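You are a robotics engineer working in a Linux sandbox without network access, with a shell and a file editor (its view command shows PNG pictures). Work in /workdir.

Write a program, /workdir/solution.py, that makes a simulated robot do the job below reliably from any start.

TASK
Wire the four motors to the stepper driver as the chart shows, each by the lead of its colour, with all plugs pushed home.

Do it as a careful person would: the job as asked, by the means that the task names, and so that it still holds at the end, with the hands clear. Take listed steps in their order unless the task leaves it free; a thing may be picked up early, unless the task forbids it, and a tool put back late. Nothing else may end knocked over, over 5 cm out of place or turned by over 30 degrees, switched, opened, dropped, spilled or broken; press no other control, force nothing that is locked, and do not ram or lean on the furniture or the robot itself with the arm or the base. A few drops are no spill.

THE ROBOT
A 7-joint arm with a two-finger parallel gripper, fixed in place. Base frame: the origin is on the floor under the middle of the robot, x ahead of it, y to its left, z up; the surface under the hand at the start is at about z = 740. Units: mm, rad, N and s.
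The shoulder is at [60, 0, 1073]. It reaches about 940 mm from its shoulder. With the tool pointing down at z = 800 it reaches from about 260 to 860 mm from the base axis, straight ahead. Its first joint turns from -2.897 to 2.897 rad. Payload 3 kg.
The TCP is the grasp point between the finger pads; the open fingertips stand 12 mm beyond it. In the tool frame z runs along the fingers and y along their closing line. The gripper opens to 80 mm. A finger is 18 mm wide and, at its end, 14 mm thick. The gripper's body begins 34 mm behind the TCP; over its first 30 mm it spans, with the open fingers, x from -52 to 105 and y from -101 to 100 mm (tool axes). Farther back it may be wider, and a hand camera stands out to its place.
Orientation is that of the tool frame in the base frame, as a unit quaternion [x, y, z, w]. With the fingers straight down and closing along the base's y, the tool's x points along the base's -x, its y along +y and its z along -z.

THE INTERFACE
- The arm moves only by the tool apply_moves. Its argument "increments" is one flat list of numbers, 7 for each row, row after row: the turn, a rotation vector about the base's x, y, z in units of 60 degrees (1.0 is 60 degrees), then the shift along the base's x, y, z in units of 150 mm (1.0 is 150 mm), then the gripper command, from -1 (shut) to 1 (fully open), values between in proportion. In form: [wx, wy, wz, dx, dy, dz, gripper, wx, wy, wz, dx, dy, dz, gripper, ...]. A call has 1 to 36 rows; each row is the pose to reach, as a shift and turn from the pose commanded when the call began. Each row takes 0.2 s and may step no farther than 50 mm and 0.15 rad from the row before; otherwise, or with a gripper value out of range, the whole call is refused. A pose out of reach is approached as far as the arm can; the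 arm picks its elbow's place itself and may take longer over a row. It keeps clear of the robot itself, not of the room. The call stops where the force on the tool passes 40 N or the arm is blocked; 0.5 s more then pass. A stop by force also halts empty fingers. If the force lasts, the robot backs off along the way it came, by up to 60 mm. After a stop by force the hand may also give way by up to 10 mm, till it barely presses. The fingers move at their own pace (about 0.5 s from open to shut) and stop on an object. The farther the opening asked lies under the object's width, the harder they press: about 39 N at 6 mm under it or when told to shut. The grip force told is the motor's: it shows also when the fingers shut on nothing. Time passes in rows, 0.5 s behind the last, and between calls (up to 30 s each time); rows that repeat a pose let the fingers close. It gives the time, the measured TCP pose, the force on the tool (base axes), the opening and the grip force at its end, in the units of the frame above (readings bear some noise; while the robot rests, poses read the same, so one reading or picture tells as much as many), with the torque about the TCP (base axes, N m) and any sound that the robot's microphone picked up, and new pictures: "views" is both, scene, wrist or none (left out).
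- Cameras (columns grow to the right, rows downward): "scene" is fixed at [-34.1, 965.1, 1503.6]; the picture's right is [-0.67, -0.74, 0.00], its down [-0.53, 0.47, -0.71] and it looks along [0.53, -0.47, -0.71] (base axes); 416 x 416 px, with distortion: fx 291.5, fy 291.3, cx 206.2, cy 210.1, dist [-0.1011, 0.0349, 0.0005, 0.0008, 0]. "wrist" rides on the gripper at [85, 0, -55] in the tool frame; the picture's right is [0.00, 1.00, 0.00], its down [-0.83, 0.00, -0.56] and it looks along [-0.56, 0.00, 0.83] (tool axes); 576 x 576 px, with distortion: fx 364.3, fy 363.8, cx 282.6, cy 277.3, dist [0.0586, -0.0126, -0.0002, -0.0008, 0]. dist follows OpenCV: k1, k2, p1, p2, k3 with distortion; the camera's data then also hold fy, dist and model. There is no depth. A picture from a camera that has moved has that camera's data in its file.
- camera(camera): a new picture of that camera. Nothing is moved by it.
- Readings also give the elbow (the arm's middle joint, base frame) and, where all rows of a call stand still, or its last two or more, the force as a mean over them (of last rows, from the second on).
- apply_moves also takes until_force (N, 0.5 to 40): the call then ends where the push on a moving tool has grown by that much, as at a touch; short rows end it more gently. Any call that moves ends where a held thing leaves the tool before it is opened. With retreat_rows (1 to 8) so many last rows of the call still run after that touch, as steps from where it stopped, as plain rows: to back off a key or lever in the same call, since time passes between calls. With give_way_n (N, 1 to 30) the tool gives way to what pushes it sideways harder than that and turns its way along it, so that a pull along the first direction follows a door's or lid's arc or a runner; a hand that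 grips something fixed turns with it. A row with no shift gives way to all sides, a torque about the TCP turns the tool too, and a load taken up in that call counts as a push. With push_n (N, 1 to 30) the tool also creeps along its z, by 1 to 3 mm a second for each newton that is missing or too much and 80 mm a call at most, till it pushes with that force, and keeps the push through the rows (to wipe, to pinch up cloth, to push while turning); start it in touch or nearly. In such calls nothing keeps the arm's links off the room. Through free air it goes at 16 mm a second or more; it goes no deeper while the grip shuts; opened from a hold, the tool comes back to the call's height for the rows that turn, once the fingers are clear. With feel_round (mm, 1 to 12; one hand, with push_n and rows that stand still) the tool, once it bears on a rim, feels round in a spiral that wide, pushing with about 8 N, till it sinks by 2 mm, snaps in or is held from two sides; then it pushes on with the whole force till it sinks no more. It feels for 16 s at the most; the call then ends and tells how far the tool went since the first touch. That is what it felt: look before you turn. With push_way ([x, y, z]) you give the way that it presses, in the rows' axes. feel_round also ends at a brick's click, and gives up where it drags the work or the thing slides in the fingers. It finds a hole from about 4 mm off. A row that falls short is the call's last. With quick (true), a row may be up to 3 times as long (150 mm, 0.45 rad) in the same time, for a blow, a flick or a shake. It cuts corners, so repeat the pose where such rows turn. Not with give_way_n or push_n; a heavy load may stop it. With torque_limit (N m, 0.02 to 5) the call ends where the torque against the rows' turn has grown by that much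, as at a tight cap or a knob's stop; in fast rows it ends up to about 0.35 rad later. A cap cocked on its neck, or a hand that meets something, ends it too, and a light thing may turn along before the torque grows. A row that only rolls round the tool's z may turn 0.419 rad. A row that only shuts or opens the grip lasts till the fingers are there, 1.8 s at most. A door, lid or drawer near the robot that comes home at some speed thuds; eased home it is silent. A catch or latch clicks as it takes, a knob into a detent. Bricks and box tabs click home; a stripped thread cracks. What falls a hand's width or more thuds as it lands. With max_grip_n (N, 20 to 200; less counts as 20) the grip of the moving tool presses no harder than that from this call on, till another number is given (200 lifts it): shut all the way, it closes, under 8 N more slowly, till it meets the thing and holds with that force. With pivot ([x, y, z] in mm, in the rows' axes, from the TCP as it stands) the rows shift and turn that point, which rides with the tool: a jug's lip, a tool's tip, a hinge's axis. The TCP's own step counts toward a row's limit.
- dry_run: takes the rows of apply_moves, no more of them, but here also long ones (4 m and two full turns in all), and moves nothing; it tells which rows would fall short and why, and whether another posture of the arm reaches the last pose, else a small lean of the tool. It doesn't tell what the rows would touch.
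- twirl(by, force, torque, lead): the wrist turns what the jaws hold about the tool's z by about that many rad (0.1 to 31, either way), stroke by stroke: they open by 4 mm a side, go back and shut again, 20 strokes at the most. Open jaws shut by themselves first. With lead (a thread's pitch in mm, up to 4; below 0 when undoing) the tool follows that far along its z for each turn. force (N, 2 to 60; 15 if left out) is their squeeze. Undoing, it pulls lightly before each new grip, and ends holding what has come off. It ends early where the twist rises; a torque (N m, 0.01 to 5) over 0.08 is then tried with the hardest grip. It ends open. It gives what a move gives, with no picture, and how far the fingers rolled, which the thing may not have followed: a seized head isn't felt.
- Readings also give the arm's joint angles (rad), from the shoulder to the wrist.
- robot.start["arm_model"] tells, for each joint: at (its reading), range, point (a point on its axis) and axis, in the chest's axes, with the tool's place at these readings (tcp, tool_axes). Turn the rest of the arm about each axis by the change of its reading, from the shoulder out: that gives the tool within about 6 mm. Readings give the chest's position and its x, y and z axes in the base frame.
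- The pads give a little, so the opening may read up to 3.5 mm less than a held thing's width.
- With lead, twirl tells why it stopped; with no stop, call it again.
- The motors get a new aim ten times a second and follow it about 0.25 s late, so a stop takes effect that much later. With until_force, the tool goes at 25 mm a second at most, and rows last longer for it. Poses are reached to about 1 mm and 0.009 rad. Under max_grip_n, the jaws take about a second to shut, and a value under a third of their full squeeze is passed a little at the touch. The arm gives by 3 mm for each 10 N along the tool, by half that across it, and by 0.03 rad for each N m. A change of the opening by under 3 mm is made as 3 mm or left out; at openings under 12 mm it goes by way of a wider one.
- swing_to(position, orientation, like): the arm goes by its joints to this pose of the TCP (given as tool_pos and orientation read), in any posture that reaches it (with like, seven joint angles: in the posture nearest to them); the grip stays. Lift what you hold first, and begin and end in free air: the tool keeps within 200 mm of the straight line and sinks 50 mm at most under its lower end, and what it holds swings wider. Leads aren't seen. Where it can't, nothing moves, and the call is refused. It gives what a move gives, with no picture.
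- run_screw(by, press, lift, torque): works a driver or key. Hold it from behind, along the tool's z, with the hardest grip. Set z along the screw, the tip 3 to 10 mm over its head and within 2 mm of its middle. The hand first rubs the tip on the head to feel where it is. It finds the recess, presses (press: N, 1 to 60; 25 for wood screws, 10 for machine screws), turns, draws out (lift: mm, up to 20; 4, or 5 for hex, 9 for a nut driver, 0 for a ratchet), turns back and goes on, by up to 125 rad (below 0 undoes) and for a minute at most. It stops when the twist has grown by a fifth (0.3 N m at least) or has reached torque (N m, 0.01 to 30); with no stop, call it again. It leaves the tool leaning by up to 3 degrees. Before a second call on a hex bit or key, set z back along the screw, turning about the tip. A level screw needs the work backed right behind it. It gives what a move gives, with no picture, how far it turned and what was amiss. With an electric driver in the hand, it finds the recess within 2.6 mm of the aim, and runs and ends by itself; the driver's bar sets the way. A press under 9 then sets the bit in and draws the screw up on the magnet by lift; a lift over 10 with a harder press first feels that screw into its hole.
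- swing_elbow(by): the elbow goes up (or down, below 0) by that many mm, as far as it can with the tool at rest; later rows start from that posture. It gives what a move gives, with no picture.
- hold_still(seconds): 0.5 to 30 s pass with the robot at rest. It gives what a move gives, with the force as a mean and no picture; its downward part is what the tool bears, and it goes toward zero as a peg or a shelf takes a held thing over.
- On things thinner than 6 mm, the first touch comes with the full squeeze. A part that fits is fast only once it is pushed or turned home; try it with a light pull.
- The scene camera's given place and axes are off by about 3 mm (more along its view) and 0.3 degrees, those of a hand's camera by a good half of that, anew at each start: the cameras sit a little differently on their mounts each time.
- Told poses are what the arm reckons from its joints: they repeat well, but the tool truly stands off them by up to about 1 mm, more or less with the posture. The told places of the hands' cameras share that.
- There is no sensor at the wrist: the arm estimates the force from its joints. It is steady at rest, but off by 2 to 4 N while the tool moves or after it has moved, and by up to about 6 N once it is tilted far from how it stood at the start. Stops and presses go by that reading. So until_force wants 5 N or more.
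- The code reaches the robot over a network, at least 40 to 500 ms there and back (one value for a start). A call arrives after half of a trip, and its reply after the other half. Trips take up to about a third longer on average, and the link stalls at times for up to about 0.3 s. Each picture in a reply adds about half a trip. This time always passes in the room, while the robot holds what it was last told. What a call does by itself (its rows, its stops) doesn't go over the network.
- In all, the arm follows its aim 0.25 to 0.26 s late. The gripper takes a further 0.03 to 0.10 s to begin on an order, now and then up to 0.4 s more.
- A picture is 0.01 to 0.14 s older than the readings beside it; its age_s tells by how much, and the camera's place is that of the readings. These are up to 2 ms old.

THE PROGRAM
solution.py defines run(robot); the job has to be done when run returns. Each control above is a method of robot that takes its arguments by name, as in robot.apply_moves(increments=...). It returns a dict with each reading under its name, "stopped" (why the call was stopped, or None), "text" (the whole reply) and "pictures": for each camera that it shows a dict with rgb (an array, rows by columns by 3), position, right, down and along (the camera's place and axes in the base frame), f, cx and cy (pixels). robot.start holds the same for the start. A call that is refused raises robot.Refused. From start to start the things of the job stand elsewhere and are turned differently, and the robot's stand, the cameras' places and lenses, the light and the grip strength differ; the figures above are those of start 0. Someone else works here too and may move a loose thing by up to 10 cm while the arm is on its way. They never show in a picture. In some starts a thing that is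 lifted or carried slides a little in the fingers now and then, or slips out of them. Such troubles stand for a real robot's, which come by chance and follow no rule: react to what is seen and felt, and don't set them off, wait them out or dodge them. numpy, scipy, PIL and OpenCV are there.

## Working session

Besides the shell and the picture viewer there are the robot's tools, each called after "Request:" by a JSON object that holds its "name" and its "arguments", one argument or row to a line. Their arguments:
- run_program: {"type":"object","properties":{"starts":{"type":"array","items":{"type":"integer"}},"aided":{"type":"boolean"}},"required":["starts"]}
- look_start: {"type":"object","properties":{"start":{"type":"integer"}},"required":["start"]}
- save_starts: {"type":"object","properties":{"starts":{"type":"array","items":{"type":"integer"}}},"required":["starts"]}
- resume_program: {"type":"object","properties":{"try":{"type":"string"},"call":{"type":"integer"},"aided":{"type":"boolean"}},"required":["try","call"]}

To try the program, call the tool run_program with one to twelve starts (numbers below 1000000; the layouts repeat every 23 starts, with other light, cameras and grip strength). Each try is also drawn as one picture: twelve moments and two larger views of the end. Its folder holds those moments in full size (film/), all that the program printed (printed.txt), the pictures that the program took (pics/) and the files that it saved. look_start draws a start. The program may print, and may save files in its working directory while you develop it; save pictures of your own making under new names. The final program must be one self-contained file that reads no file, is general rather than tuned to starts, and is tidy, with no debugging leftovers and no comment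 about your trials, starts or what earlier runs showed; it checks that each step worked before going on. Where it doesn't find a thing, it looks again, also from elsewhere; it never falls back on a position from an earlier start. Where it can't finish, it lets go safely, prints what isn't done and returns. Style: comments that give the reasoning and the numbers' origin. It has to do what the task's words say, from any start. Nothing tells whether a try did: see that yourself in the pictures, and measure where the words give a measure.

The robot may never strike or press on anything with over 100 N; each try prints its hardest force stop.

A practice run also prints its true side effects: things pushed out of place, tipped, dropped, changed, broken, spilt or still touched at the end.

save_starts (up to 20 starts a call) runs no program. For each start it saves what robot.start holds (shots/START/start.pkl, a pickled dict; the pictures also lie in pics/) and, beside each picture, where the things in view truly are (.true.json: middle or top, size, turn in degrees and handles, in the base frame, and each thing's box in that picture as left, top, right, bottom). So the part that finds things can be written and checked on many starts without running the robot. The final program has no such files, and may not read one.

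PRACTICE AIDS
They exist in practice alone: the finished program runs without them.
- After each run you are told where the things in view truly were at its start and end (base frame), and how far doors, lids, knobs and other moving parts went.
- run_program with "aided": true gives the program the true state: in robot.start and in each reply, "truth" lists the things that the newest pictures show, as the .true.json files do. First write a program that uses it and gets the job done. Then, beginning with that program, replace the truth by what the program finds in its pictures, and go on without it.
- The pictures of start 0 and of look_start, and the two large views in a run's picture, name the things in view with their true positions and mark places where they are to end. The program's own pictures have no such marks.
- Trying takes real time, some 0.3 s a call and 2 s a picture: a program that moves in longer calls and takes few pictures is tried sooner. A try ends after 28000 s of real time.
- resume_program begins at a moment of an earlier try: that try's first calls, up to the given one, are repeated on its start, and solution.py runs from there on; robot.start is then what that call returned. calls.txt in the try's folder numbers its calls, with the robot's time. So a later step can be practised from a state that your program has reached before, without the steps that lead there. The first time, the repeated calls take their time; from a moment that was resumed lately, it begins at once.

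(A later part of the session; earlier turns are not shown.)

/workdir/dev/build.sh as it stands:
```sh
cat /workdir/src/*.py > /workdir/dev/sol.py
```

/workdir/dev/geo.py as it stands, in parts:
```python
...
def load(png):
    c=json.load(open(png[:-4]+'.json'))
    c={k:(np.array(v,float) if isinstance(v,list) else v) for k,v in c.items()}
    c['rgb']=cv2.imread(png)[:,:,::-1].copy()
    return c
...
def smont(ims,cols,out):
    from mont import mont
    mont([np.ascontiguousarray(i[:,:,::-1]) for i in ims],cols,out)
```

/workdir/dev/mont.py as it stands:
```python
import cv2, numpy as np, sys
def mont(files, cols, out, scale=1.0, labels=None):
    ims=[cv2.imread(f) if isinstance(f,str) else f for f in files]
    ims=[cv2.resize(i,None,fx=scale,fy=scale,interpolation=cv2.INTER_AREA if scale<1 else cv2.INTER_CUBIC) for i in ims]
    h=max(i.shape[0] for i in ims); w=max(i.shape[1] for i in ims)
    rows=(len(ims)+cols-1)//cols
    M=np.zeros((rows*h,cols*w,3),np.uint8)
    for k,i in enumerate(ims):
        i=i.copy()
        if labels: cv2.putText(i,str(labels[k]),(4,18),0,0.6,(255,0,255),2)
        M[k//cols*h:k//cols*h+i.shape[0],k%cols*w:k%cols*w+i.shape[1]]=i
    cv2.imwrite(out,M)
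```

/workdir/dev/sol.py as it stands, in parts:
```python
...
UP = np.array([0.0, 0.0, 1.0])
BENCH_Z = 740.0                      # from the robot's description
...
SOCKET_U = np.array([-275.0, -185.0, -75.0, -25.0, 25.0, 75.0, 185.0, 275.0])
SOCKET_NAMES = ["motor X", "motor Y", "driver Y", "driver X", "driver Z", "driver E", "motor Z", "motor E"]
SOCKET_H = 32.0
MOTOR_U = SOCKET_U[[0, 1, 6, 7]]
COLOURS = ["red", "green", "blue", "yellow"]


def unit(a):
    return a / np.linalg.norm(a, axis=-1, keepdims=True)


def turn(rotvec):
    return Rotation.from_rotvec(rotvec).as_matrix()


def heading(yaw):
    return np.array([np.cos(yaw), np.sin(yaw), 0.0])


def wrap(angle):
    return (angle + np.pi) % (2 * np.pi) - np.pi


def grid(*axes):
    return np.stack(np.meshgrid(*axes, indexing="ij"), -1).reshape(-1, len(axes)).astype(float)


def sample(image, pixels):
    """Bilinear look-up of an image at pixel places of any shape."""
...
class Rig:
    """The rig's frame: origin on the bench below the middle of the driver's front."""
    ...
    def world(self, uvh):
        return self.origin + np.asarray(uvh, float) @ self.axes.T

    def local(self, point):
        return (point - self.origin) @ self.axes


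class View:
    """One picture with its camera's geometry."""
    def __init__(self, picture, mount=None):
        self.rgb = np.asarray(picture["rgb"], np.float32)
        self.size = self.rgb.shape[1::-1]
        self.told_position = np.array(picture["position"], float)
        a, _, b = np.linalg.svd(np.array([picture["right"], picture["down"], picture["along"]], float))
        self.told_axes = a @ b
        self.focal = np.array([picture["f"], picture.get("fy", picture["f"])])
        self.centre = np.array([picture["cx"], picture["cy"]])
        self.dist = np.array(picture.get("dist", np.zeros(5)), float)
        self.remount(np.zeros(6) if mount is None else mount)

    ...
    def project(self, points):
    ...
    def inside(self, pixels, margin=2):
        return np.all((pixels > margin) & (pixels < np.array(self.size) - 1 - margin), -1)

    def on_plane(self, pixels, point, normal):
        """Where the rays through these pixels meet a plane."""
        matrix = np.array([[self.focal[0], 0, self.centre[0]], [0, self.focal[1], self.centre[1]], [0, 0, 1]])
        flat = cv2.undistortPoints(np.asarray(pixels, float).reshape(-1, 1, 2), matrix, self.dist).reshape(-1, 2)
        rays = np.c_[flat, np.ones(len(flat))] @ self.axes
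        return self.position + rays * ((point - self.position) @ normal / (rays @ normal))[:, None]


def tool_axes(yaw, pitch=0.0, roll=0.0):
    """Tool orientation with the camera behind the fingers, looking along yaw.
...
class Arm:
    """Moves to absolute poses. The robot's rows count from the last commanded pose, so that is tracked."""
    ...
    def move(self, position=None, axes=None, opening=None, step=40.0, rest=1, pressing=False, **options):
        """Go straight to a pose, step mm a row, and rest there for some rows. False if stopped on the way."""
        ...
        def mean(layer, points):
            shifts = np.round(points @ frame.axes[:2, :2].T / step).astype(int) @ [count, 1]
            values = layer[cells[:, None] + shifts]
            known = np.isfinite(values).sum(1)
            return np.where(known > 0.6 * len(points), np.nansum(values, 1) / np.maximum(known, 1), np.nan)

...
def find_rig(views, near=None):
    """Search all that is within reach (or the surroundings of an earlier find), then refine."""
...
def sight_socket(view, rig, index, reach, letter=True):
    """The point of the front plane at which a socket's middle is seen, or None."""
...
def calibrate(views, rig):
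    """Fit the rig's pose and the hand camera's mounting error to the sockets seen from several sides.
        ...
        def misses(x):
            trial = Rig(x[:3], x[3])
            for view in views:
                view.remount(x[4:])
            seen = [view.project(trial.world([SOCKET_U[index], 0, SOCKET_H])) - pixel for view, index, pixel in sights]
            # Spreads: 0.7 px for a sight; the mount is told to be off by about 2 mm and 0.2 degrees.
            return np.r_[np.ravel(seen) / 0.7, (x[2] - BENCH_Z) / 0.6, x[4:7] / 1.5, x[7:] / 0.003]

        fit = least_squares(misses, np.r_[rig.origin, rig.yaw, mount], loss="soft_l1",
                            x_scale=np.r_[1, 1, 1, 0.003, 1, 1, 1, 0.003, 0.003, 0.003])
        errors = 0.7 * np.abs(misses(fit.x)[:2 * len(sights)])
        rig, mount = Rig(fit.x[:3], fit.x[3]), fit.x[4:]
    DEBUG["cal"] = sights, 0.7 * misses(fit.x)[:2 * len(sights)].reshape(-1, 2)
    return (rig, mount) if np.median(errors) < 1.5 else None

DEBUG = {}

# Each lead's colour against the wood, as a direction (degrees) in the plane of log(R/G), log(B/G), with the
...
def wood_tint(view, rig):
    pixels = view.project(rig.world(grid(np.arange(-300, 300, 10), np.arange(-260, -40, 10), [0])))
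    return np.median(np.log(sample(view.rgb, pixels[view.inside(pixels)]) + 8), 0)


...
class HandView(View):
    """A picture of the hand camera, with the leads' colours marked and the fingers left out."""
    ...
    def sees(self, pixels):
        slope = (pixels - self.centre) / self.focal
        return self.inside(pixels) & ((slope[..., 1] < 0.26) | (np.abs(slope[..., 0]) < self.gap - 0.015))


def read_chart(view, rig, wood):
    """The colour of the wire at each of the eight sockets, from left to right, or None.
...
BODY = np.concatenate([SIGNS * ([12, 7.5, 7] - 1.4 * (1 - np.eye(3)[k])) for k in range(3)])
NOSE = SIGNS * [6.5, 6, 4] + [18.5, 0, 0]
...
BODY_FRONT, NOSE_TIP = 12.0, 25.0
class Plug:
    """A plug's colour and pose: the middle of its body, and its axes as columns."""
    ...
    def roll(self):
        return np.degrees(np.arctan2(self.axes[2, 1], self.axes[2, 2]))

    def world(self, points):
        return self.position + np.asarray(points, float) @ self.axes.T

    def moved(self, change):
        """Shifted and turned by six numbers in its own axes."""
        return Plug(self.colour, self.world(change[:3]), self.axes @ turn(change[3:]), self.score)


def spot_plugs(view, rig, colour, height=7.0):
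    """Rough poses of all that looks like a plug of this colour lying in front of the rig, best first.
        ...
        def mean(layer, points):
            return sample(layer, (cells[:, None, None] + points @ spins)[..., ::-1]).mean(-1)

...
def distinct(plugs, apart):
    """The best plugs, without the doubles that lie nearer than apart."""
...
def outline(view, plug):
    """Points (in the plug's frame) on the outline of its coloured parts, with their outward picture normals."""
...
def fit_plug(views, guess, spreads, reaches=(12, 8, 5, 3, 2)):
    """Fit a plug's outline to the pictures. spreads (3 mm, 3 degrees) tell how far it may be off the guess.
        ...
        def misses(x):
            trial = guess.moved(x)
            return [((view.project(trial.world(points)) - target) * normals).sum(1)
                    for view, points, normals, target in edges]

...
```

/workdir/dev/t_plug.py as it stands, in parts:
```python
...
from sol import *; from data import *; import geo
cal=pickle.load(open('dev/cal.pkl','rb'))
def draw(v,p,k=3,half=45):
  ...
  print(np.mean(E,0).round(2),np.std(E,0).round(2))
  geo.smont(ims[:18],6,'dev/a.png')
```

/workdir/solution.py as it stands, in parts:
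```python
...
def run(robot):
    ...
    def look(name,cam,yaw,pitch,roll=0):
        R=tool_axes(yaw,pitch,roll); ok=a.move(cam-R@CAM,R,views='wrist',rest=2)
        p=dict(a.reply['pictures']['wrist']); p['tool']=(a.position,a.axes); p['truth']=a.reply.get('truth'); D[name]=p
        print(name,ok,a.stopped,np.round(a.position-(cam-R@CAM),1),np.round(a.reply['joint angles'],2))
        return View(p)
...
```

```bash
cd /workdir; cat > dev/t_over.py <<'E'
import sys; sys.path.insert(0,'dev')
from sol import *; from data import *; import geo
cal=pickle.load(open('dev/cal.pkl','rb'))
ims=[]
for i in S:
    d=D(i); o,y,m=cal[i]; rig=Rig(o,y); v=View(d['over'],m)
    us,vs=np.arange(-380,380,1.5),np.arange(60,-330,-1.5)
    px=v.project(rig.world(grid(us,vs,[5]))).reshape(len(us),len(vs),2)
    im=sample(v.rgb,px).transpose(1,0,2).astype(np.uint8).copy()
    cv2.putText(im,str(i),(4,20),0,0.7,(255,0,255),2)
    ims.append(im)
geo.smont(ims,3,'dev/a.png')
E
sh dev/build.sh; python dev/t_over.py; grep -n "heard" -r runs/005_start0/printed.txt | head; cat runs/005_start0/solution.py | tail -60
```

```text
14:in 3 [ 0.1  0.1 -0.3] [  2.1 -10.    2.6] t 25.1 [505.9, 570.2, 779.9] F [-5.6, -8.6, 2.6] M [-0.02, -0.12, -0.04] w 14.3 38.9 None ['heard: snap']
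            n=max(1,int(np.ceil(max(np.linalg.norm(d)/step,np.linalg.norm(w)/turn))))
            m=min(n,36-hold)
            fr=[(i+1)/n for i in range(m)]; fr+= [fr[-1]]*(hold if m==n else 0)
            rows=[]
            for f in fr: rows+=list(w*f/(np.pi/3))+list(d*f/150)+[s.grip]
            k=dict(kw)
            if views and m==n: k['views']=views
            s.last=s.r.apply_moves(increments=[float(x) for x in rows],**k)
            if s.last['stopped']:
                print('STOP',s.last['stopped']); s.sync(); return s.last
            s.p=s.p+d*fr[-1]; s.R=Rot.from_rotvec(w*fr[-1]).as_matrix()@s.R
            if m==n: return s.last
def tool(yaw,pitch=0.):
    # fingers down, camera behind, looking along yaw; pitch leans the fingertips forward
    f=np.array([np.cos(yaw),np.sin(yaw),0]); l=np.cross(UP,f)
    z=-UP*np.cos(pitch)+f*np.sin(pitch)
    return np.c_[np.cross(l,z),l,z]
def brief(tag,r):
    extra=[l for l in r['text'].split('\n') if not l.startswith(('t:','tool_pos','orientation','force','mean force','moment','grip_','joint','elbow','chest'))]
    print(tag,'t',r['t'],r['tool_pos'],'F',r['force'],'M',r['moment'],'w',r['grip_width'],r['grip_force'],r['stopped'],extra)
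def run(robot):
    a=Arm(robot)
    yaw=np.radians(45.2); v=np.array([np.cos(yaw),np.sin(yaw),0]); u=np.array([v[1],-v[0],0])
    o=np.array([533,563.6,771.7])+u*1.0
    TH=np.radians(12)
    def plugs():
        r=robot.camera(camera='scene'); T=r['truth']; T=T['things'] if isinstance(T,dict) else T
        out=[]
        for t in T:
            if t['name']=='motor lead': cs=np.array(t['corners'])
            elif t['name']=='lead plug':
                c=np.array(t['centre']); y=np.radians(t['yaw']+90)
                out.append((c,y,t))
        print([ (round((c-o)@u),round((c-o)@v),c[2],t['yaw'],t['tilt'],t['foot_top_z']) for c,y,t in out])
        return out
    G=lambda w:-1+w/40
    for k,su in [(1,-25),(0,-275),(7,275),(6,75)]:
        c,y,t=plugs()[k]
        f=np.array([np.cos(y),np.sin(y),0])
        if t['tilt']<80 or (c-o)@v>-30: print('skip'); continue
        g=c+f*(9.7-14.5)+UP*8.5
        a.go(np.r_[a.p[:2],870]); a.go(np.r_[g[:2],870],tool(y,TH),grip=G(30))
        brief('above',a.go(g+UP*40,views='wrist',hold=2))
        brief('down',a.go(g,step=15,until_force=10,views='wrist',hold=2))
        brief('shut',a.go(grip=-1,hold=3,views='wrist'))
        brief('lift',a.go(g+UP*60,step=20,views='both'))
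        home=o+u*su-v*14.5+UP*8.5
        brief('carry',a.go(home-v*60+UP*35,tool(yaw,TH),step=20,views='both'))
        brief('pre',a.go(home-v*50,step=15,views='wrist',hold=2))
        brief('near',a.go(home-v*18,step=15,views='wrist',hold=2))
        for d in (-12,-9,-6,-3,0,3,6):
            r=a.go(home+v*d,step=2,hold=2,until_force=30)
            brief(f'in {d} {np.round([(np.array(r["tool_pos"])-home)@x for x in (u,v,UP)],1)} {np.round([np.array(r["force"])@x for x in (u,v,UP)],1)}',r)
            if r['stopped'] or np.array(r['force'])@v<-25: break
        robot.camera(camera='wrist')
        a.sync()
        brief('open',a.go(grip=G(28),hold=3,views='wrist'))
        brief('up',a.go(a.p+UP*50-v*10,step=20,views='both'))
    plugs()
    print(robot.camera(camera='scene')['truth'])
```

View /workdir/dev/a.png

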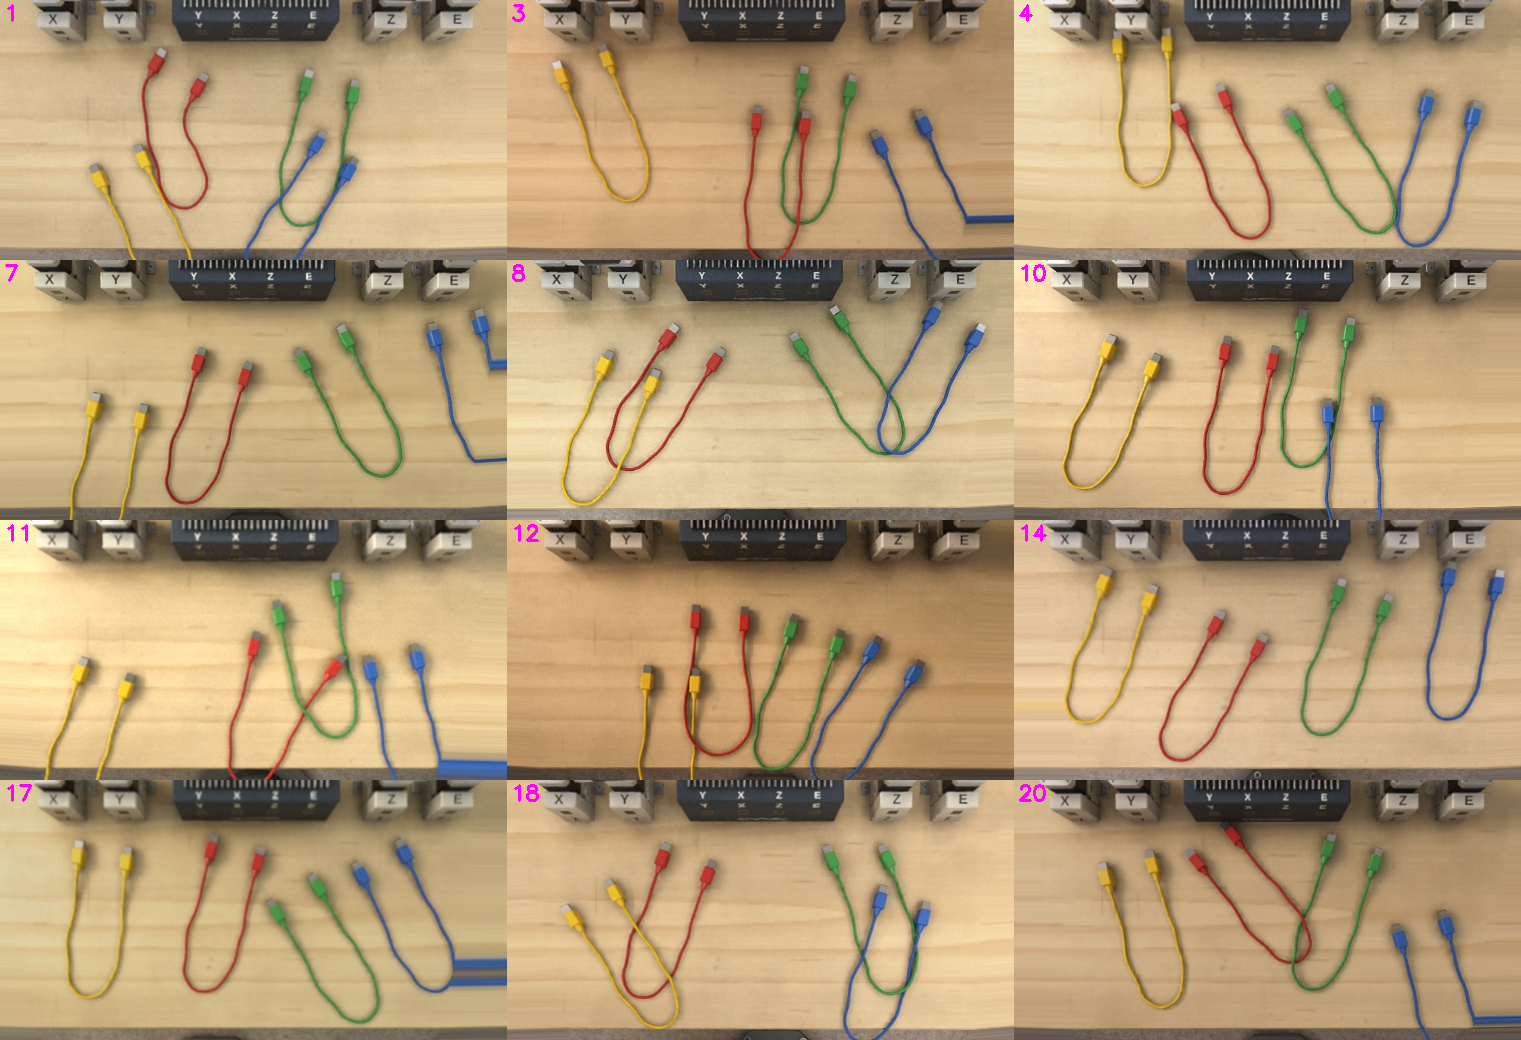

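```bash
cd /workdir; python - <<'E'
import sys; sys.path.insert(0,'dev')
from mont import mont
n=['004','006','007','010','011','022']
mont([f'runs/005_start0/pics/{k}_wrist.png' for k in n],3,'dev/a.png',0.9,n)
E
cat runs/005_start0/printed.txt | cut -c1-220 | head -22
```

```text
[(-65, -70, np.float64(747.0), -30.0, 90, [740.0, 754.0]), (5, -54, np.float64(747.0), -31.0, 90, [740.0, 754.0]), (74, -47, np.float64(747.0), -56.0, 90, [740.0, 754.0]), (146, -53, np.float64(747.0), -51.0, 90, [740.0,
above t 6.1 [496.5, 516.5, 795.1] F [-0.1, -0.3, -0.5] M [-0.01, -0.13, -0.04] w 30.1 0.0 None []
down t 8.7 [496.8, 516.7, 755.1] F [0.1, -0.6, 0.0] M [0.03, 0.08, -0.1] w 30.1 0.0 None []
shut t 10.4 [496.8, 516.7, 755.1] F [0.3, -0.6, 0.0] M [0.03, 0.09, -0.09] w 14.3 38.8 None []
lift t 11.8 [496.9, 517.0, 815.4] F [1.0, -0.4, -2.7] M [0.1, 0.05, -0.04] w 14.3 38.8 None []
carry t 13.3 [463.7, 527.5, 815.5] F [0.3, -0.3, 0.2] M [0.1, -0.02, 0.03] w 14.3 38.6 None []
pre t 15.0 [470.4, 535.1, 780.1] F [0.2, -1.0, -0.8] M [0.01, -0.04, 0.12] w 14.3 38.5 None []
near t 16.6 [492.7, 557.5, 780.0] F [0.2, -1.8, -0.9] M [0.04, 0.05, 0.02] w 14.3 38.2 None []
in -12 [ -0.1 -12.4  -0.4] [ 0.4 -1.7 -0.6] t 18.2 [496.9, 561.5, 779.8] F [-0.9, -1.5, -0.6] M [0.07, -0.12, 0.0] w 14.3 38.6 None []
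in -9 [  0.3 -10.   -0.3] [ 1.5 -4.5  1.1] t 19.6 [498.9, 562.9, 779.9] F [-2.1, -4.2, 1.1] M [0.06, -0.04, -0.04] w 14.3 39.1 None []
in -6 [ 0.1 -7.4 -0.6] [ 0.8 -4.5  1.7] t 21.0 [500.6, 564.9, 779.6] F [-2.6, -3.7, 1.7] M [0.04, -0.11, -0.09] w 14.3 39.3 None []
in -3 [ 0.3 -5.2 -0.2] [ 1.7 -9.2  3. ] t 22.4 [502.3, 566.3, 780.0] F [-5.3, -7.7, 3.0] M [0.06, -0.08, -0.12] w 14.3 39.2 None []
in 0 [ 0.3 -4.2 -0.1] [  2.6 -14.7   4.6] t 23.8 [503.0, 567.0, 780.1] F [-8.5, -12.3, 4.6] M [0.08, -0.04, -0.1] w 14.3 38.6 None []
in 3 [ 0.1  0.1 -0.3] [  2.1 -10.    2.6] t 25.1 [505.9, 570.2, 779.9] F [-5.6, -8.6, 2.6] M [-0.02, -0.12, -0.04] w 14.3 38.9 None ['heard: snap']
in 6 [ 0.1  0.2 -0.3] [  2.5 -19.3   5. ] t 26.5 [506.0, 570.3, 779.9] F [-11.8, -15.5, 5.0] M [-0.04, -0.13, -0.06] w 14.3 39.7 None []
open t 28.8 [506.0, 570.2, 779.9] F [-0.5, -1.6, 0.8] M [-0.02, -0.12, -0.01] w 28.3 0.1 None []
up t 30.2 [503.0, 567.1, 830.2] F [-0.2, -1.1, 0.6] M [-0.02, -0.2, 0.05] w 28.3 0.0 None []
[(-74, -52, np.float64(747.0), -46.0, 90, [740.0, 754.0]), (-25, -10, np.float64(772.0), -45.0, 90, [765.0, 779.0]), (74, -23, np.float64(747.0), -69.0, 90, [740.0, 754.0]), (-272, -90, np.float64(747.0), -75.0, 90, [740
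above t 34.2 [444.0, 578.6, 795.0] F [0.3, -0.2, 1.3] M [-0.12, -0.07, 0.1] w 31.1 0.0 None []
down t 36.8 [444.3, 578.6, 755.6] F [-0.1, -0.2, 0.7] M [-0.12, 0.0, 0.05] w 31.1 0.0 None []
shut t 38.5 [444.3, 578.6, 755.5] F [-0.2, -0.3, 0.7] M [-0.12, -0.01, 0.04] w 14.3 38.9 None []
lift t 39.9 [444.2, 578.4, 815.9] F [0.1, 0.7, -1.0] M [-0.18, 0.01, -0.06] w 14.3 39.4 None []
```

View /workdir/dev/a.png

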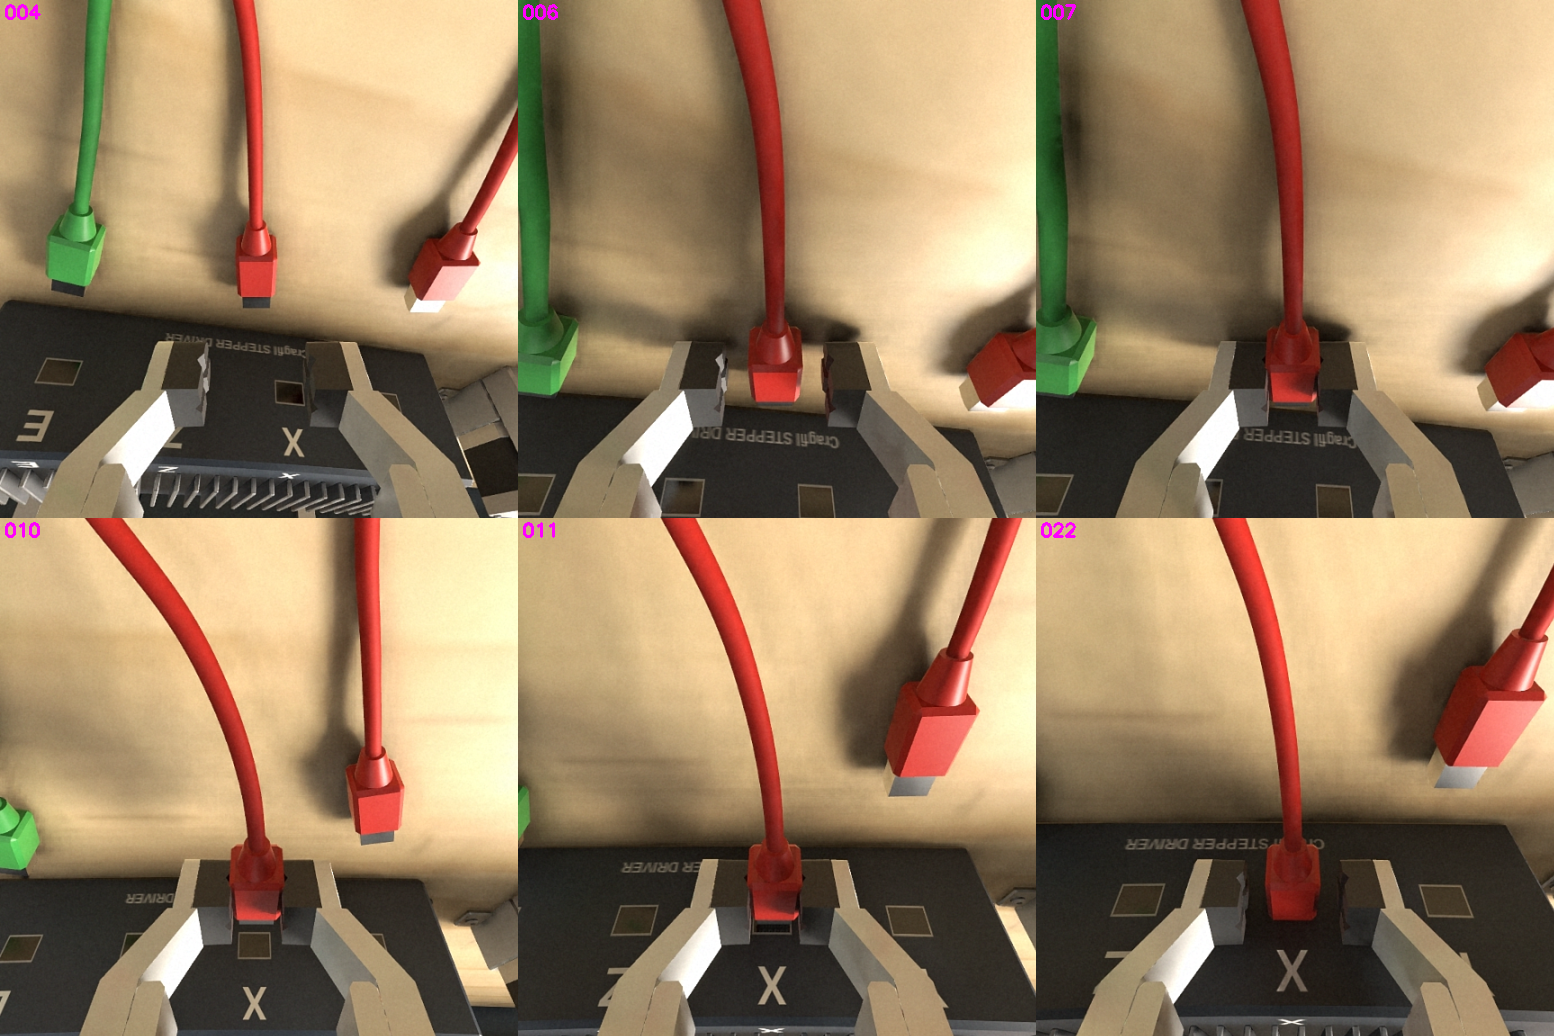

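```bash
cd /workdir; python - <<'E'
import re
p='src/e_sock.py'; s=open(p).read()
s=s.replace('''    DEBUG["cal"] = sights, 0.7 * misses(fit.x)[:2 * len(sights)].reshape(-1, 2)\n''','''    LOG("cal", len(sights), sorted({i for _, i, _ in sights}), np.median(errors), mount[:3], np.degrees(mount[3:]), rig.origin, np.degrees(rig.yaw))  #D\n''')
s=s.replace('\nDEBUG = {}','').rstrip()+'\n\n'
open(p,'w').write(s)
E
cat > src/g_grasp.py <<'E'

def lies_flat(views, plug):
    """Whether a plug lies on a wide side. The body is nearly square, so only the nose (12 x 8) tells."""
    def contrast(pose):
        total = 0.0
        for view in views:
            corners = view.project(pose.world(NOSE)).astype(np.float32)
            body = cv2.convexHull(view.project(pose.world(BODY)).astype(np.float32))
            hull = cv2.convexHull(corners).reshape(-1, 2)
            steps = []
            for a, b in zip(hull, np.roll(hull, -1, 0)):
                normal = unit(np.array([b[1] - a[1], a[0] - b[0]]))
                for pixel in np.linspace(a, b, int(np.linalg.norm(b - a)) + 2)[1:-1]:
                    if cv2.pointPolygonTest(body, tuple(map(float, pixel)), True) < -3:
                        steps.append([pixel - 1.5 * normal, pixel + 1.5 * normal])
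            if steps:
                log = np.log(sample(view.rgb, np.array(steps)) + 8)
                total += np.sqrt(np.linalg.norm(log[:, 0] - log[:, 1], axis=1)).mean()
        return total

    LOG("   nose", contrast(plug), contrast(plug.moved([0, 0, 0, np.pi / 2, 0, 0])))  #D
    return contrast(plug) > contrast(plug.moved([0, 0, 0, np.pi / 2, 0, 0]))


def occupied(views, points):
    """For each point and colour: does every picture that sees the point show that colour there?"""
    least, seen = np.ones(points.shape[:-1] + (4,), np.float32), 0
    for view in views:
        pixels = view.project(points)
        visible = view.sees(pixels)
        least = np.where(visible[..., None], np.minimum(least, sample(view.shares, pixels)), least)
        seen = seen + visible
    return (least > 0.4) & (seen > 0)[..., None]


def trace_cable(views, plug, length):
    """Follow the cable from the plug's cone in steps of 5 mm: (point, heading toward the plug) for each."""
    point, yaw, trail = plug.world([-22, 0, 0]), plug.yaw, []
    bends = np.radians(np.arange(-24, 25, 3))
    for _ in range(int(length / 5)):
        point = point - UP * min(0.6, max(point[2] - BENCH_Z - 2.2, 0))       # it sinks to the bench
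        ways = np.array([-heading(yaw + bend) for bend in bends])
        probes = point + ways[:, None] * np.array([4, 7, 10, 13, 16])[:, None]
        support, seen = np.zeros(len(bends)), 0
        for view in views:
            pixels = view.project(probes)
            if view.sees(pixels).all():
                shares = sample(view.shares, pixels)
                support += np.maximum(shares[..., plug.colour], 0.4 * shares.max(-1)).mean(1)
                seen += 1
        if not seen or support.max() < 0.3 * seen:
            break
        yaw += np.average(bends, weights=np.maximum(support - 0.8 * support.max(), 0))
        point = point - 5 * heading(yaw)
        trail.append((point, yaw))
    return trail


# The rig as boxes (middle u, half width, front v, top h): driver, its fins, and each motor's socket block,
# body and shaft. All reach back to v = 70.
RIG_BOXES = np.array([(0, 110, 0, 62), (0, 110, 13, 70)]
                     + [(u,) + box for u in MOTOR_U for box in ((22, 0, 46), (24, 22, 67), (10, 35, 86))])


def hits_rig(rig, position, axes, opening):
    """Whether the hand comes within 2.5 mm of the rig: fingers, their slanting links and the palm."""
    half = opening / 2
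    side = np.concatenate([grid([-9, 9], [half, half + 7, half + 14], [12, 0, -10]),
                           grid([-11, 11], [half + 14, half + 28], [-22]),
                           grid([-18, 18], np.arange(0, 101, 10), [-36]), grid([-36], [0, 20, 40], [-44])])
    u, v, h = rig.local(position + np.concatenate([side, side * [1, -1, 1]]) @ axes.T).T[..., None]
    middle, width, front, top = RIG_BOXES.T
    return np.any((np.abs(u - middle) < width + 2.5) & (v > front - 2.5) & (v < 72) & (h < top + 2.5))


def wrist_turn(position, yaw):
    """The hand's heading from the arm's plane, in degrees; the last joint allows -115 to 210."""
    return np.degrees(wrap(yaw - np.arctan2(position[1], position[0]) - 0.83) + 0.83)


def tip_depth(pitch):
    """How far below the TCP the fingertips' lowest edge stands (12 mm long, 18 mm wide)."""
    return 12 * np.cos(np.radians(pitch)) + 9 * abs(np.sin(np.radians(pitch)))


class Grasp:
    """A way to take a lead. Only a grasp of the body from behind can be carried on into a socket."""

    def __init__(self, part, point, yaw, pitch, tip_h, opening, cost):
        self.part, self.yaw, self.opening, self.cost, self.tip_h = part, yaw, opening, cost, tip_h
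        self.axes = tool_axes(yaw, pitch)
        self.position = np.r_[point[:2], BENCH_Z + tip_h + tip_depth(pitch)]


def list_grasps(views, plug, rig):
    """All grasps of a plug that keep clear of the rig, cheapest first; leads in the fingers' way cost most."""
    grasps = []
    under = max(rig.local(plug.position)[2] - 7, 0)
    pitch = np.clip(GRIP_PITCH + plug.rise, 0, 28) if abs(plug.rise) > 5 else GRIP_PITCH
    for tip_h, depth_cost in ((under + 2, 0), (max(under + 2, 6), 1)):       # 6 mm clears a lying cable
        for twist, opening, twist_cost in ((0, 30, 0), (0, 22, 0.5), (0.2, 27, 2), (-0.2, 27, 2), (0.4, 30, 4), (-0.4, 30, 4)):
            for back, back_cost in ((GRIP_BACK, 0), (GRIP_BACK + 4, 1.5)):
                grasps.append(Grasp("body", plug.world([-back, 0, 0]), plug.yaw + twist, pitch, tip_h, opening,
                                    depth_cost + twist_cost + back_cost))
        grasps.append(Grasp("front", plug.world([3, 0, 0]), plug.yaw, 0, tip_h, 24, 7 + depth_cost))
        grasps.append(Grasp("front", plug.position, plug.yaw + np.pi, 0, tip_h, 28, 8 + depth_cost))
    for k, (point, yaw) in enumerate(trace_cable(views, plug, 110)):
        for twist in (0, 0.4, -0.4, np.pi):
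            grasps.append(Grasp("cable", point, yaw + twist, 0, 0.8, 22, 10 + 0.3 * k + min(abs(twist), 0.5) * 3))
    grasps = [grasp for grasp in grasps if -105 < wrist_turn(grasp.position, grasp.yaw) < 195
              and not hits_rig(rig, grasp.position, grasp.axes, grasp.opening)]
    for grasp in grasps:
        ahead, left = heading(grasp.yaw), grasp.axes[:, 1]
        reach = grasp.opening / 2 + 15
        cells = grid(np.arange(-10, 11, 2.5), np.linspace(-reach, reach, 25), [2.5, 13, 18, 24, 30, 36])
        points = grasp.position * [1, 1, 0] + cells @ [ahead, left, UP] + BENCH_Z * UP
        taken = occupied(views, points)
        # The plug and the cable that is to be taken are no obstacles themselves.
        own = np.abs((points - plug.position) @ plug.axes[:, 1]) < 12
        taken[own if grasp.part != "cable" else np.abs(cells[:, 1]) < 9, plug.colour] = False
        low = cells[:, 2] < 5
        grasp.cost += 1.5 * taken[~low & (cells[:, 2] > grasp.tip_h)].sum() + (grasp.tip_h < 5) * 1.5 * taken[low].sum()
    return sorted(grasps, key=lambda grasp: grasp.cost)

E
cat > src/h_job.py <<'E'

class Hold:
    """A plug in the fingers: its pose in the tool frame."""

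    def __init__(self, plug, arm):
        self.colour = plug.colour
        self.offset, self.axes = (plug.position - arm.position) @ arm.axes, arm.axes.T @ plug.axes

    def plug(self, arm):
        return Plug(self.colour, arm.position + arm.axes @ self.offset, arm.axes @ self.axes)

    def tool_for(self, plug):
        """The tool pose that brings the held plug to this pose."""
        axes = plug.axes @ self.axes.T
        return plug.position - axes @ self.offset, axes


class Job:
    def __init__(self, robot):
        self.robot, self.arm = robot, Arm(robot)
        self.camera = (robot.start["pictures"]["wrist"]["position"] - self.arm.position) @ self.arm.axes
        self.rig = self.mount = self.wood = self.chart = None
        self.home = set()                    # sockets whose plugs have been seen to sit
        self.last_seen = {}                  # colour: u at which its loose plugs lay
        self.survey = []

    # Moving and looking

    def height(self):
        return self.arm.position[2] - BENCH_Z

    def rise(self, height=TRAVEL_H, **options):
        if self.height() < height - 6:
            self.arm.move(self.arm.position + UP * (height - self.height()), rest=0, **options)

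    def travel(self, position, axes, **options):
        """A straight move, but a large turn of the hand goes the way that the last joint allows."""
        arm = self.arm
        turns = [wrist_turn(p, np.arctan2(-a[0, 1], a[1, 1])) for p, a in ((arm.aim, arm.aim_axes), (position, axes))]
        if abs(turns[1] - turns[0]) > 130:
            middle = (arm.aim + position) / 2
            arm.move(middle, tool_axes(np.arctan2(middle[1], middle[0]) + np.radians(np.mean(turns))), rest=0)
        return arm.move(position, axes, **options)

    def picture(self):
        return self.arm.reply["pictures"]["wrist"]

    def view(self):
        return HandView(self.picture(), self.mount, self.wood, self.arm.width)

    def aim_camera(self, place, yaw, pitch):
        """Take a picture with the hand camera at this place. Wide open, the fingers hide least."""
        axes = tool_axes(yaw, pitch)
        self.rise()
        self.travel(place - axes @ self.camera, axes, opening=80, rest=2, views="wrist")
        if "wrist" not in self.arm.reply.get("pictures", {}):
            self.arm.move(rest=1, views="wrist")
        return self.picture()

    def look(self, place, yaw, pitch):
        self.aim_camera(place, yaw, pitch)
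        return self.view()

    # Getting to know the bench

    def locate_rig(self):
        scene = View(self.robot.start["pictures"]["scene"])
        _, rig = find_rig([scene])
        over = View(self.aim_camera(rig.world([0, -190, 450]), rig.yaw, -20))
        _, rig = find_rig([over], rig)
        self.wood = wood_tint(over, rig)
        KEEP("over", self.picture())  #D
        chart = View(self.aim_camera(rig.world([0, -150, 380]), rig.yaw, 25))
        self.chart = read_chart(chart, rig, self.wood)
        LOG("chart", self.chart, self.arm.reply["joint angles"])  #D
        stations = [(280, -150, 0.6, 14), (150, -190, 0, 20), (0, -200, 0, 24), (-150, -190, 0, 20), (-280, -150, -0.6, 14)]
        views = [View(self.aim_camera(rig.world([u, v, 140]), rig.yaw + yaw, pitch)) for u, v, yaw, pitch in stations]
        self.rig, self.mount = calibrate(views, rig)
        return True

    def seat(self, index, gap=0.0, mouth=None):
        """The pose of a plug that lacks gap mm from being home in this socket."""
        mouth = self.rig.world([SOCKET_U[index], 0, SOCKET_H]) if mouth is None else mouth
        return Plug(self.chart[index], mouth - self.rig.v * (BODY_FRONT + gap), turn(UP * self.rig.yaw))

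    def open_sockets(self, colour):
        return [k for k in range(8) if self.chart[k] == colour and k not in self.home]

    def find_loose(self, colour):
        """The loose plugs of a colour, from left to right, looking from more places till all are found."""
        rig, wanted, found = self.rig, len(self.open_sockets(colour)), []
        near = self.last_seen.get(colour, 0.0)
        stations = [(np.clip(near, -250, 400), -170)] + sorted([(-200, -170), (200, -170)], key=lambda s: abs(s[0] - near))
        self.survey = []
        for u, v in stations + [(400, -220), (0, -260)]:
            view = self.look(rig.world([u, v, 330]), rig.yaw, -22)
            self.survey.append(view)
            # A seated plug is seen too, at the place where its sight line meets the bench.
            ghosts = [view.on_plane(view.project(self.seat(k).position), rig.world([0, 0, 7]), UP)[0]
                      for k in self.home if self.chart[k] == colour]
            found = distinct(found + [plug for plug in spot_plugs(view, rig, colour)
                                      if all(np.linalg.norm(plug.position - ghost) > 14 for ghost in ghosts)], 18)
            if sum(plug.score > 0.8 for plug in found) >= wanted:
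                break
        found = found[:wanted]
        if found:
            self.last_seen[colour] = np.mean([rig.local(plug.position)[0] for plug in found])
        LOG("loose", COLOURS[colour], len(self.survey), [(rig.local(p.position)[:2], np.degrees(wrap(p.yaw - rig.yaw)), p.score) for p in found])  #D
        return sorted(found, key=lambda plug: plug.position @ rig.u)

    def inspect(self, plug):
        """Measure a loose plug from two sides; returns it (None if it isn't there) and the pictures."""
        yaw = plug.yaw + np.radians(np.clip(wrist_turn(plug.position, plug.yaw), -95, 95) - wrist_turn(plug.position, plug.yaw))
        ahead, left = heading(yaw), heading(yaw + np.pi / 2)
        views = [self.look(plug.position * [1, 1, 0] + (BENCH_Z + 180) * UP - 65 * ahead + side * left, yaw, -8)
                 for side in (-45, 45)]
        fits = [fit_plug(views, plug, [8, 8, 6, 12, 8, 15])]
        if fits[0].score < 0.85:
            again = [other for view in views for other in spot_plugs(view, self.rig, plug.colour)
                     if np.linalg.norm(other.position - plug.position) < 30]
            fits += [fit_plug(views, guess.moved([0, 0, up, roll, 0, 0]), [8, 8, 6, 12, 12, 15])
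                     for guess in [plug] + again[:1] for up, roll in ((0, 0), (4, 0.5), (4, -0.5), (10, 0))]
        best = max(fits, key=lambda fit: fit.score)
        LOG("  inspect", self.rig.local(best.position), np.degrees(wrap(best.yaw - self.rig.yaw)), "rise", best.rise, "roll", best.roll, "score", best.score, len(fits))  #D
        SHOW("inspect", views, best)  #D
        return (best if best.score > 0.45 else None), views

    # Taking, carrying and putting down

    def close_on(self, grasp, plug):
        """Go down to a grasp and shut the fingers. False, with the hand up again, if it came out wrong."""
        arm = self.arm
        above = grasp.position + UP * (62 + BENCH_Z - grasp.position[2])
        self.travel(above * [1, 1, 0] + (BENCH_Z + TRAVEL_H - 10) * UP, grasp.axes, opening=grasp.opening, rest=0)
        if not arm.move(above, rest=2, views="wrist"):
            return False
        check = fit_plug([self.view()], plug, [3, 3, 0.3, 1, 1, 3], (8, 5, 3, 2))
        LOG("  hover", (check.position - plug.position) @ plug.axes, check.score)  #D
        if grasp.part != "cable" and (check.score < 0.6 * plug.score or np.linalg.norm(check.position - plug.position) > 4):
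            return False                     # it has been moved since it was measured
        arm.move(grasp.position, step=10, until_force=9)
        if arm.position[2] > grasp.position[2] + 3:
            LOG("  descent stopped", arm.position - grasp.position, arm.stopped)  #D
            return False
        arm.move(opening=0, rest=3, views="wrist")
        LOG("  shut", grasp.part, "width", arm.width, arm.reply["grip_force"], arm.position - grasp.position)  #D
        if (1.0 < arm.width < 9 if grasp.part == "cable" else 10.5 < arm.width < 16):
            return True
        arm.move(opening=grasp.opening, rest=2)
        return False

    def measure_hold(self, hold, loose=False):
        """Measure the held plug in the newest picture. The jaws fix its sides, but it may slide and tip."""
        view, guess = self.view(), hold.plug(self.arm)
        fit = fit_plug([view], guess, [3, 1.5, 1.2, 0.7, 4, 0.7], (10, 6, 4, 3, 2))
        LOG("  hold", (fit.position - guess.position) @ guess.axes, fit.rise - guess.rise, fit.score)  #D
        SHOW("hold", [view], fit)  #D
        return Hold(fit, self.arm) if fit.score > 0.4 else None

    def first_hold(self, plug):
        """The jaws have centred and squared the plug; along and up it is where it was measured."""
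        arm = self.arm
        left = arm.axes[:, 1]
        ahead = unit(plug.axes[:, 0] - left * (plug.axes[:, 0] @ left))
        if abs(plug.rise) < 5:
            ahead = unit(np.cross(left, UP)) * np.sign(np.cross(left, UP) @ ahead)
        left = left * np.sign(np.cross(ahead, left)[2])
        position = plug.position - left * ((plug.position - arm.position) @ left)
        return Hold(Plug(plug.colour, position, np.stack([ahead, left, np.cross(ahead, left)], 1)), arm)

    def holding(self):
        return self.arm.width > 10

    def carry(self, position, axes, height=CARRY_H):
        """Lift just over the other leads, move across clear of the rig, and stop above the place."""
        arm, rig = self.arm, self.rig
        u, v, _ = rig.local(arm.position)
        arm.move(rig.world([u, v, 30]), step=20, rest=0) if v > -60 and self.height() < 25 else None
        arm.move(rig.world([u, min(v, -70), max(height, self.height())]), step=20, rest=0)
        if self.holding():
            self.travel(np.r_[position[:2], BENCH_Z + height], axes, step=25, rest=0, until_force=None) if False else \
                self.travel(np.r_[position[:2], BENCH_Z + height], axes, step=25, rest=0)
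        LOG("  carried", arm.width, arm.force, arm.stopped)  #D
        return self.holding() and not arm.stopped

    def let_go(self, opening=28):
        self.arm.move(opening=opening, rest=3)
        self.rise()

    def put_down(self, hold, u, v, yaw):
        """Lay the held plug on the bench."""
        position, axes = hold.tool_for(Plug(hold.colour, self.rig.world([u, v, 7.5]), turn(UP * yaw)))
        if self.carry(position, axes):
            self.arm.move(position + 15 * UP, step=20, rest=0)
            self.arm.move(position, step=10, until_force=7)
        self.let_go()
        self.last_seen[hold.colour] = u

    def shift_lead(self, grasp, plug):
        """Draw a plug that is hemmed in back along its cable, and turn it toward the sockets."""
        arm, rig = self.arm, self.rig
        start = arm.position
        back = -heading(plug.yaw) * 45
        u, v, _ = rig.local(start + back)
        target = rig.world([u, np.clip(v, -240, -95), self.height() + 5])
        arm.move(start + 5 * UP, rest=0)
        arm.move(target, step=12, rest=0)
        turned = np.clip(wrap(rig.yaw - plug.yaw), -0.5, 0.5) if grasp.part == "cable" else wrap(rig.yaw - plug.yaw)
        now = wrist_turn(target, grasp.yaw)
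        turned = np.radians(np.clip(now + np.degrees(turned), -105, 195) - now)
        self.travel(target - 4 * UP, turn(UP * turned) @ grasp.axes, rest=0)
        self.let_go(grasp.opening)

    # Plugging

    def push_home(self, hold, index):
        """Align the held plug with a socket and push it in. True if it snapped."""
        arm, rig = self.arm, self.rig
        if not self.carry(*hold.tool_for(self.seat(index, 50))):
            return False
        for attempt in range(3):
            arm.move(*hold.tool_for(self.seat(index, 48)), step=15, rest=2, views="wrist")
            if not self.holding():
                return False
            hold = self.measure_hold(hold) or hold
            mouth = sight_socket(self.view(), rig, index, 4)
            LOG("  mouth", None if mouth is None else rig.local(mouth) - [SOCKET_U[index], 0, SOCKET_H])  #D

            def advance(gap, **options):
                return arm.move(*hold.tool_for(self.seat(index, gap, mouth)), **options)

            def gap():
                return -rig.local(hold.plug(arm).world([BODY_FRONT, 0, 0]))[1]

            advance(17, step=12)
            entered = advance(7.5, step=2.5, until_force=12, pressing=True)
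            LOG("  enter", entered, gap(), arm.force @ rig.axes, rig.local(hold.plug(arm).world([NOSE_TIP, 0, 0])) - [SOCKET_U[index], 0, SOCKET_H])  #D
            if gap() < 10.5:
                for depth in (-4.5, -8):
                    advance(depth, step=2, rest=2, until_force=30, pressing=True)
                    LOG("  push", depth, gap(), arm.force @ rig.axes, arm.heard, arm.stopped)  #D
                    if "snap" in arm.heard:
                        arm.move(arm.position, arm.axes)
                        return True
                    if arm.stopped:
                        break
        return False

    def gap_at(self, index, views):
        """How far the plug in this socket stands out from home (mm), or None if no plug is seen there."""
        fits = [fit_plug(views, self.seat(index, gap), [4, 1, 0.5, 1, 1.5, 1.5], (8, 5, 3, 2)) for gap in (0, 7)]
        best = max(fits, key=lambda fit: fit.score)
        gap = -self.rig.local(best.world([BODY_FRONT, 0, 0]))[1]
        LOG("  seated?", SOCKET_NAMES[index], gap, best.score)  #D
        SHOW("seat", views, best)  #D
        return gap if best.score > 0.5 else None

    def take(self, plug):
        """Take a loose plug by its body, ready to be plugged. If it only could be shifted, None."""
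        plug, views = self.inspect(plug)
        if plug is None:
            return None
        flat = lies_flat(views, plug)
        grasps = list_grasps(views + self.survey, plug, self.rig)
        LOG("  grasps", flat, [(g.part, g.cost, g.tip_h, g.opening, np.degrees(wrap(g.yaw - plug.yaw))) for g in grasps[:2]])  #D
        if not grasps or not self.close_on(grasps[0], plug):
            return None
        if grasps[0].part != "body":
            self.shift_lead(grasps[0], plug)
            return None
        hold = self.first_hold(plug)
        self.measure_hold(hold)  #D
        return hold

    def connect(self, plug, index):
        hold = self.take(plug)
        if hold is None:
            return False
        if not self.push_home(hold, index):
            if self.holding():
                self.arm.move(self.arm.position - 50 * self.rig.v, step=15)
                self.put_down(hold, SOCKET_U[index], -100, self.rig.yaw)
            return False
        self.arm.move(opening=28, rest=3)
        self.arm.move(self.arm.position + 40 * UP - 15 * self.rig.v, step=20, rest=2, views="wrist")
        gap = self.gap_at(index, [self.view()])
        if gap is not None and gap < 2:
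            self.home.add(index)
        return index in self.home

E
python - <<'E'
p='/workdir/src/a_head.py'; s=open(p).read()
if 'GRIP_PITCH' not in s:
    s=s.replace('''COLOURS = ["red", "green", "blue", "yellow"]
''','''COLOURS = ["red", "green", "blue", "yellow"]

GRIP_PITCH = 12.0                    # degrees; leaning back so, the palm stays off the driver's top edge
GRIP_BACK = 4.5                      # TCP behind the body's middle: the fingers end 5 mm before the socket
CARRY_H = 62.0                       # TCP height at which a held plug passes over the plugged cables
TRAVEL_H = 110.0                     # TCP height that clears the whole rig (the motor shafts end at 86)
''')
open(p,'w').write(s)
E
cat > dev/z_debug.py <<'E'

import pickle as _pk, os as _os
_JOB=[None]; _N=[0]; _TILES=[]; _KEEP={}
def _f(x):
    if isinstance(x,(float,np.floating)): return '%.2f'%x if abs(x)<10 else '%.1f'%x if abs(x)<100 else '%.0f'%x
    if isinstance(x,(list,tuple,np.ndarray)): return '['+' '.join(_f(y) for y in x)+']'
    return str(x)
def LOG(*a):
    t=_JOB[0].arm.reply['t'] if _JOB[0] else 0
    if _JOB[0]: open('log.txt','a').write('%6.1f '%t+' '.join(_f(x) for x in a)+'\n')
def KEEP(name,obj):
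    if _JOB[0]: _KEEP[name]=obj; _pk.dump(_KEEP,open('keep.pkl','wb'))
def SHOW(name,views,p):
    if not _JOB[0]: return
    for v in views:
        half=70; c=v.project(p.position); x0,y0=np.clip((c-half).astype(int),0,576-2*half)
        im=cv2.resize(np.clip(v.rgb,0,255).astype(np.uint8)[y0:y0+2*half,x0:x0+2*half],None,fx=1.5,fy=1.5,interpolation=cv2.INTER_CUBIC)
        o=outline(v,p)[0]
        for q in (v.project(p.world(o)) if len(o) else []): 
            x,y=((q-[x0,y0]+.5)*1.5).astype(int)
            if 0<=x<210 and 0<=y<210: im[y,x]=255
        cv2.putText(im,'%s %.0f'%(name,_JOB[0].arm.reply['t']),(2,12),0,0.4,(255,0,255),1)
        _TILES.append(im)
    n=len(_TILES); M=np.zeros(((n+7)//8*210,8*210,3),np.uint8)
    for k,im in enumerate(_TILES): M[k//8*210:k//8*210+210,k%8*210:k%8*210+210]=im
    cv2.imwrite('tiles.jpg',M[:,:,::-1])
def TOP(job,name):
    rig=job.rig; v=View(job.aim_camera(rig.world([30,-190,520]),rig.yaw,-22),job.mount)
    us,vs=np.arange(-400,520,2.0),np.arange(60,-340,-2.0)
    px=v.project(rig.world(grid(us,vs,[5]))).reshape(len(us),len(vs),2)
    im=(sample(v.rgb,px)*v.inside(px)[...,None]).transpose(1,0,2).astype(np.uint8).copy()
    cv2.putText(im,name,(4,190),0,0.5,(255,0,255),1); _N[0]+=1
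    cv2.imwrite('top%02d.png'%_N[0],im[:,:,::-1])
E
cat > dev/build.sh <<'E'
#!/bin/sh
# dev build: sh dev/build.sh [extra file] ; final: sh dev/build.sh final
cd /workdir
if [ "$1" = final ]; then cat src/*.py | grep -v '#D$' > solution.py
else cat src/*.py dev/z_debug.py $1 > dev/sol.py; [ -n "$1" ] && cp dev/sol.py solution.py; fi
python -m py_compile dev/sol.py
E
cat > dev/r_direct.py <<'E'

def run(robot):
    job=Job(robot); _JOB[0]=job
    job.locate_rig()
    KEEP('cal',(job.rig.origin,job.rig.yaw,job.mount,job.wood))
    job.last_seen={0:-70,1:60,2:200,3:-230}
    for colour in (0,1,2,3):
        for tries in range(5):
            socks=job.open_sockets(colour)
            if not socks: break
            plugs=job.find_loose(colour)
            if not plugs: continue
            plug=plugs[-1] if colour==3 else plugs[0]
            job.connect(plug,socks[0])
        TOP(job,COLOURS[colour])
    print('home',sorted(job.home),job.arm.reply['t'])
E
sh dev/build.sh dev/r_direct.py
```

```text
(no output)
```

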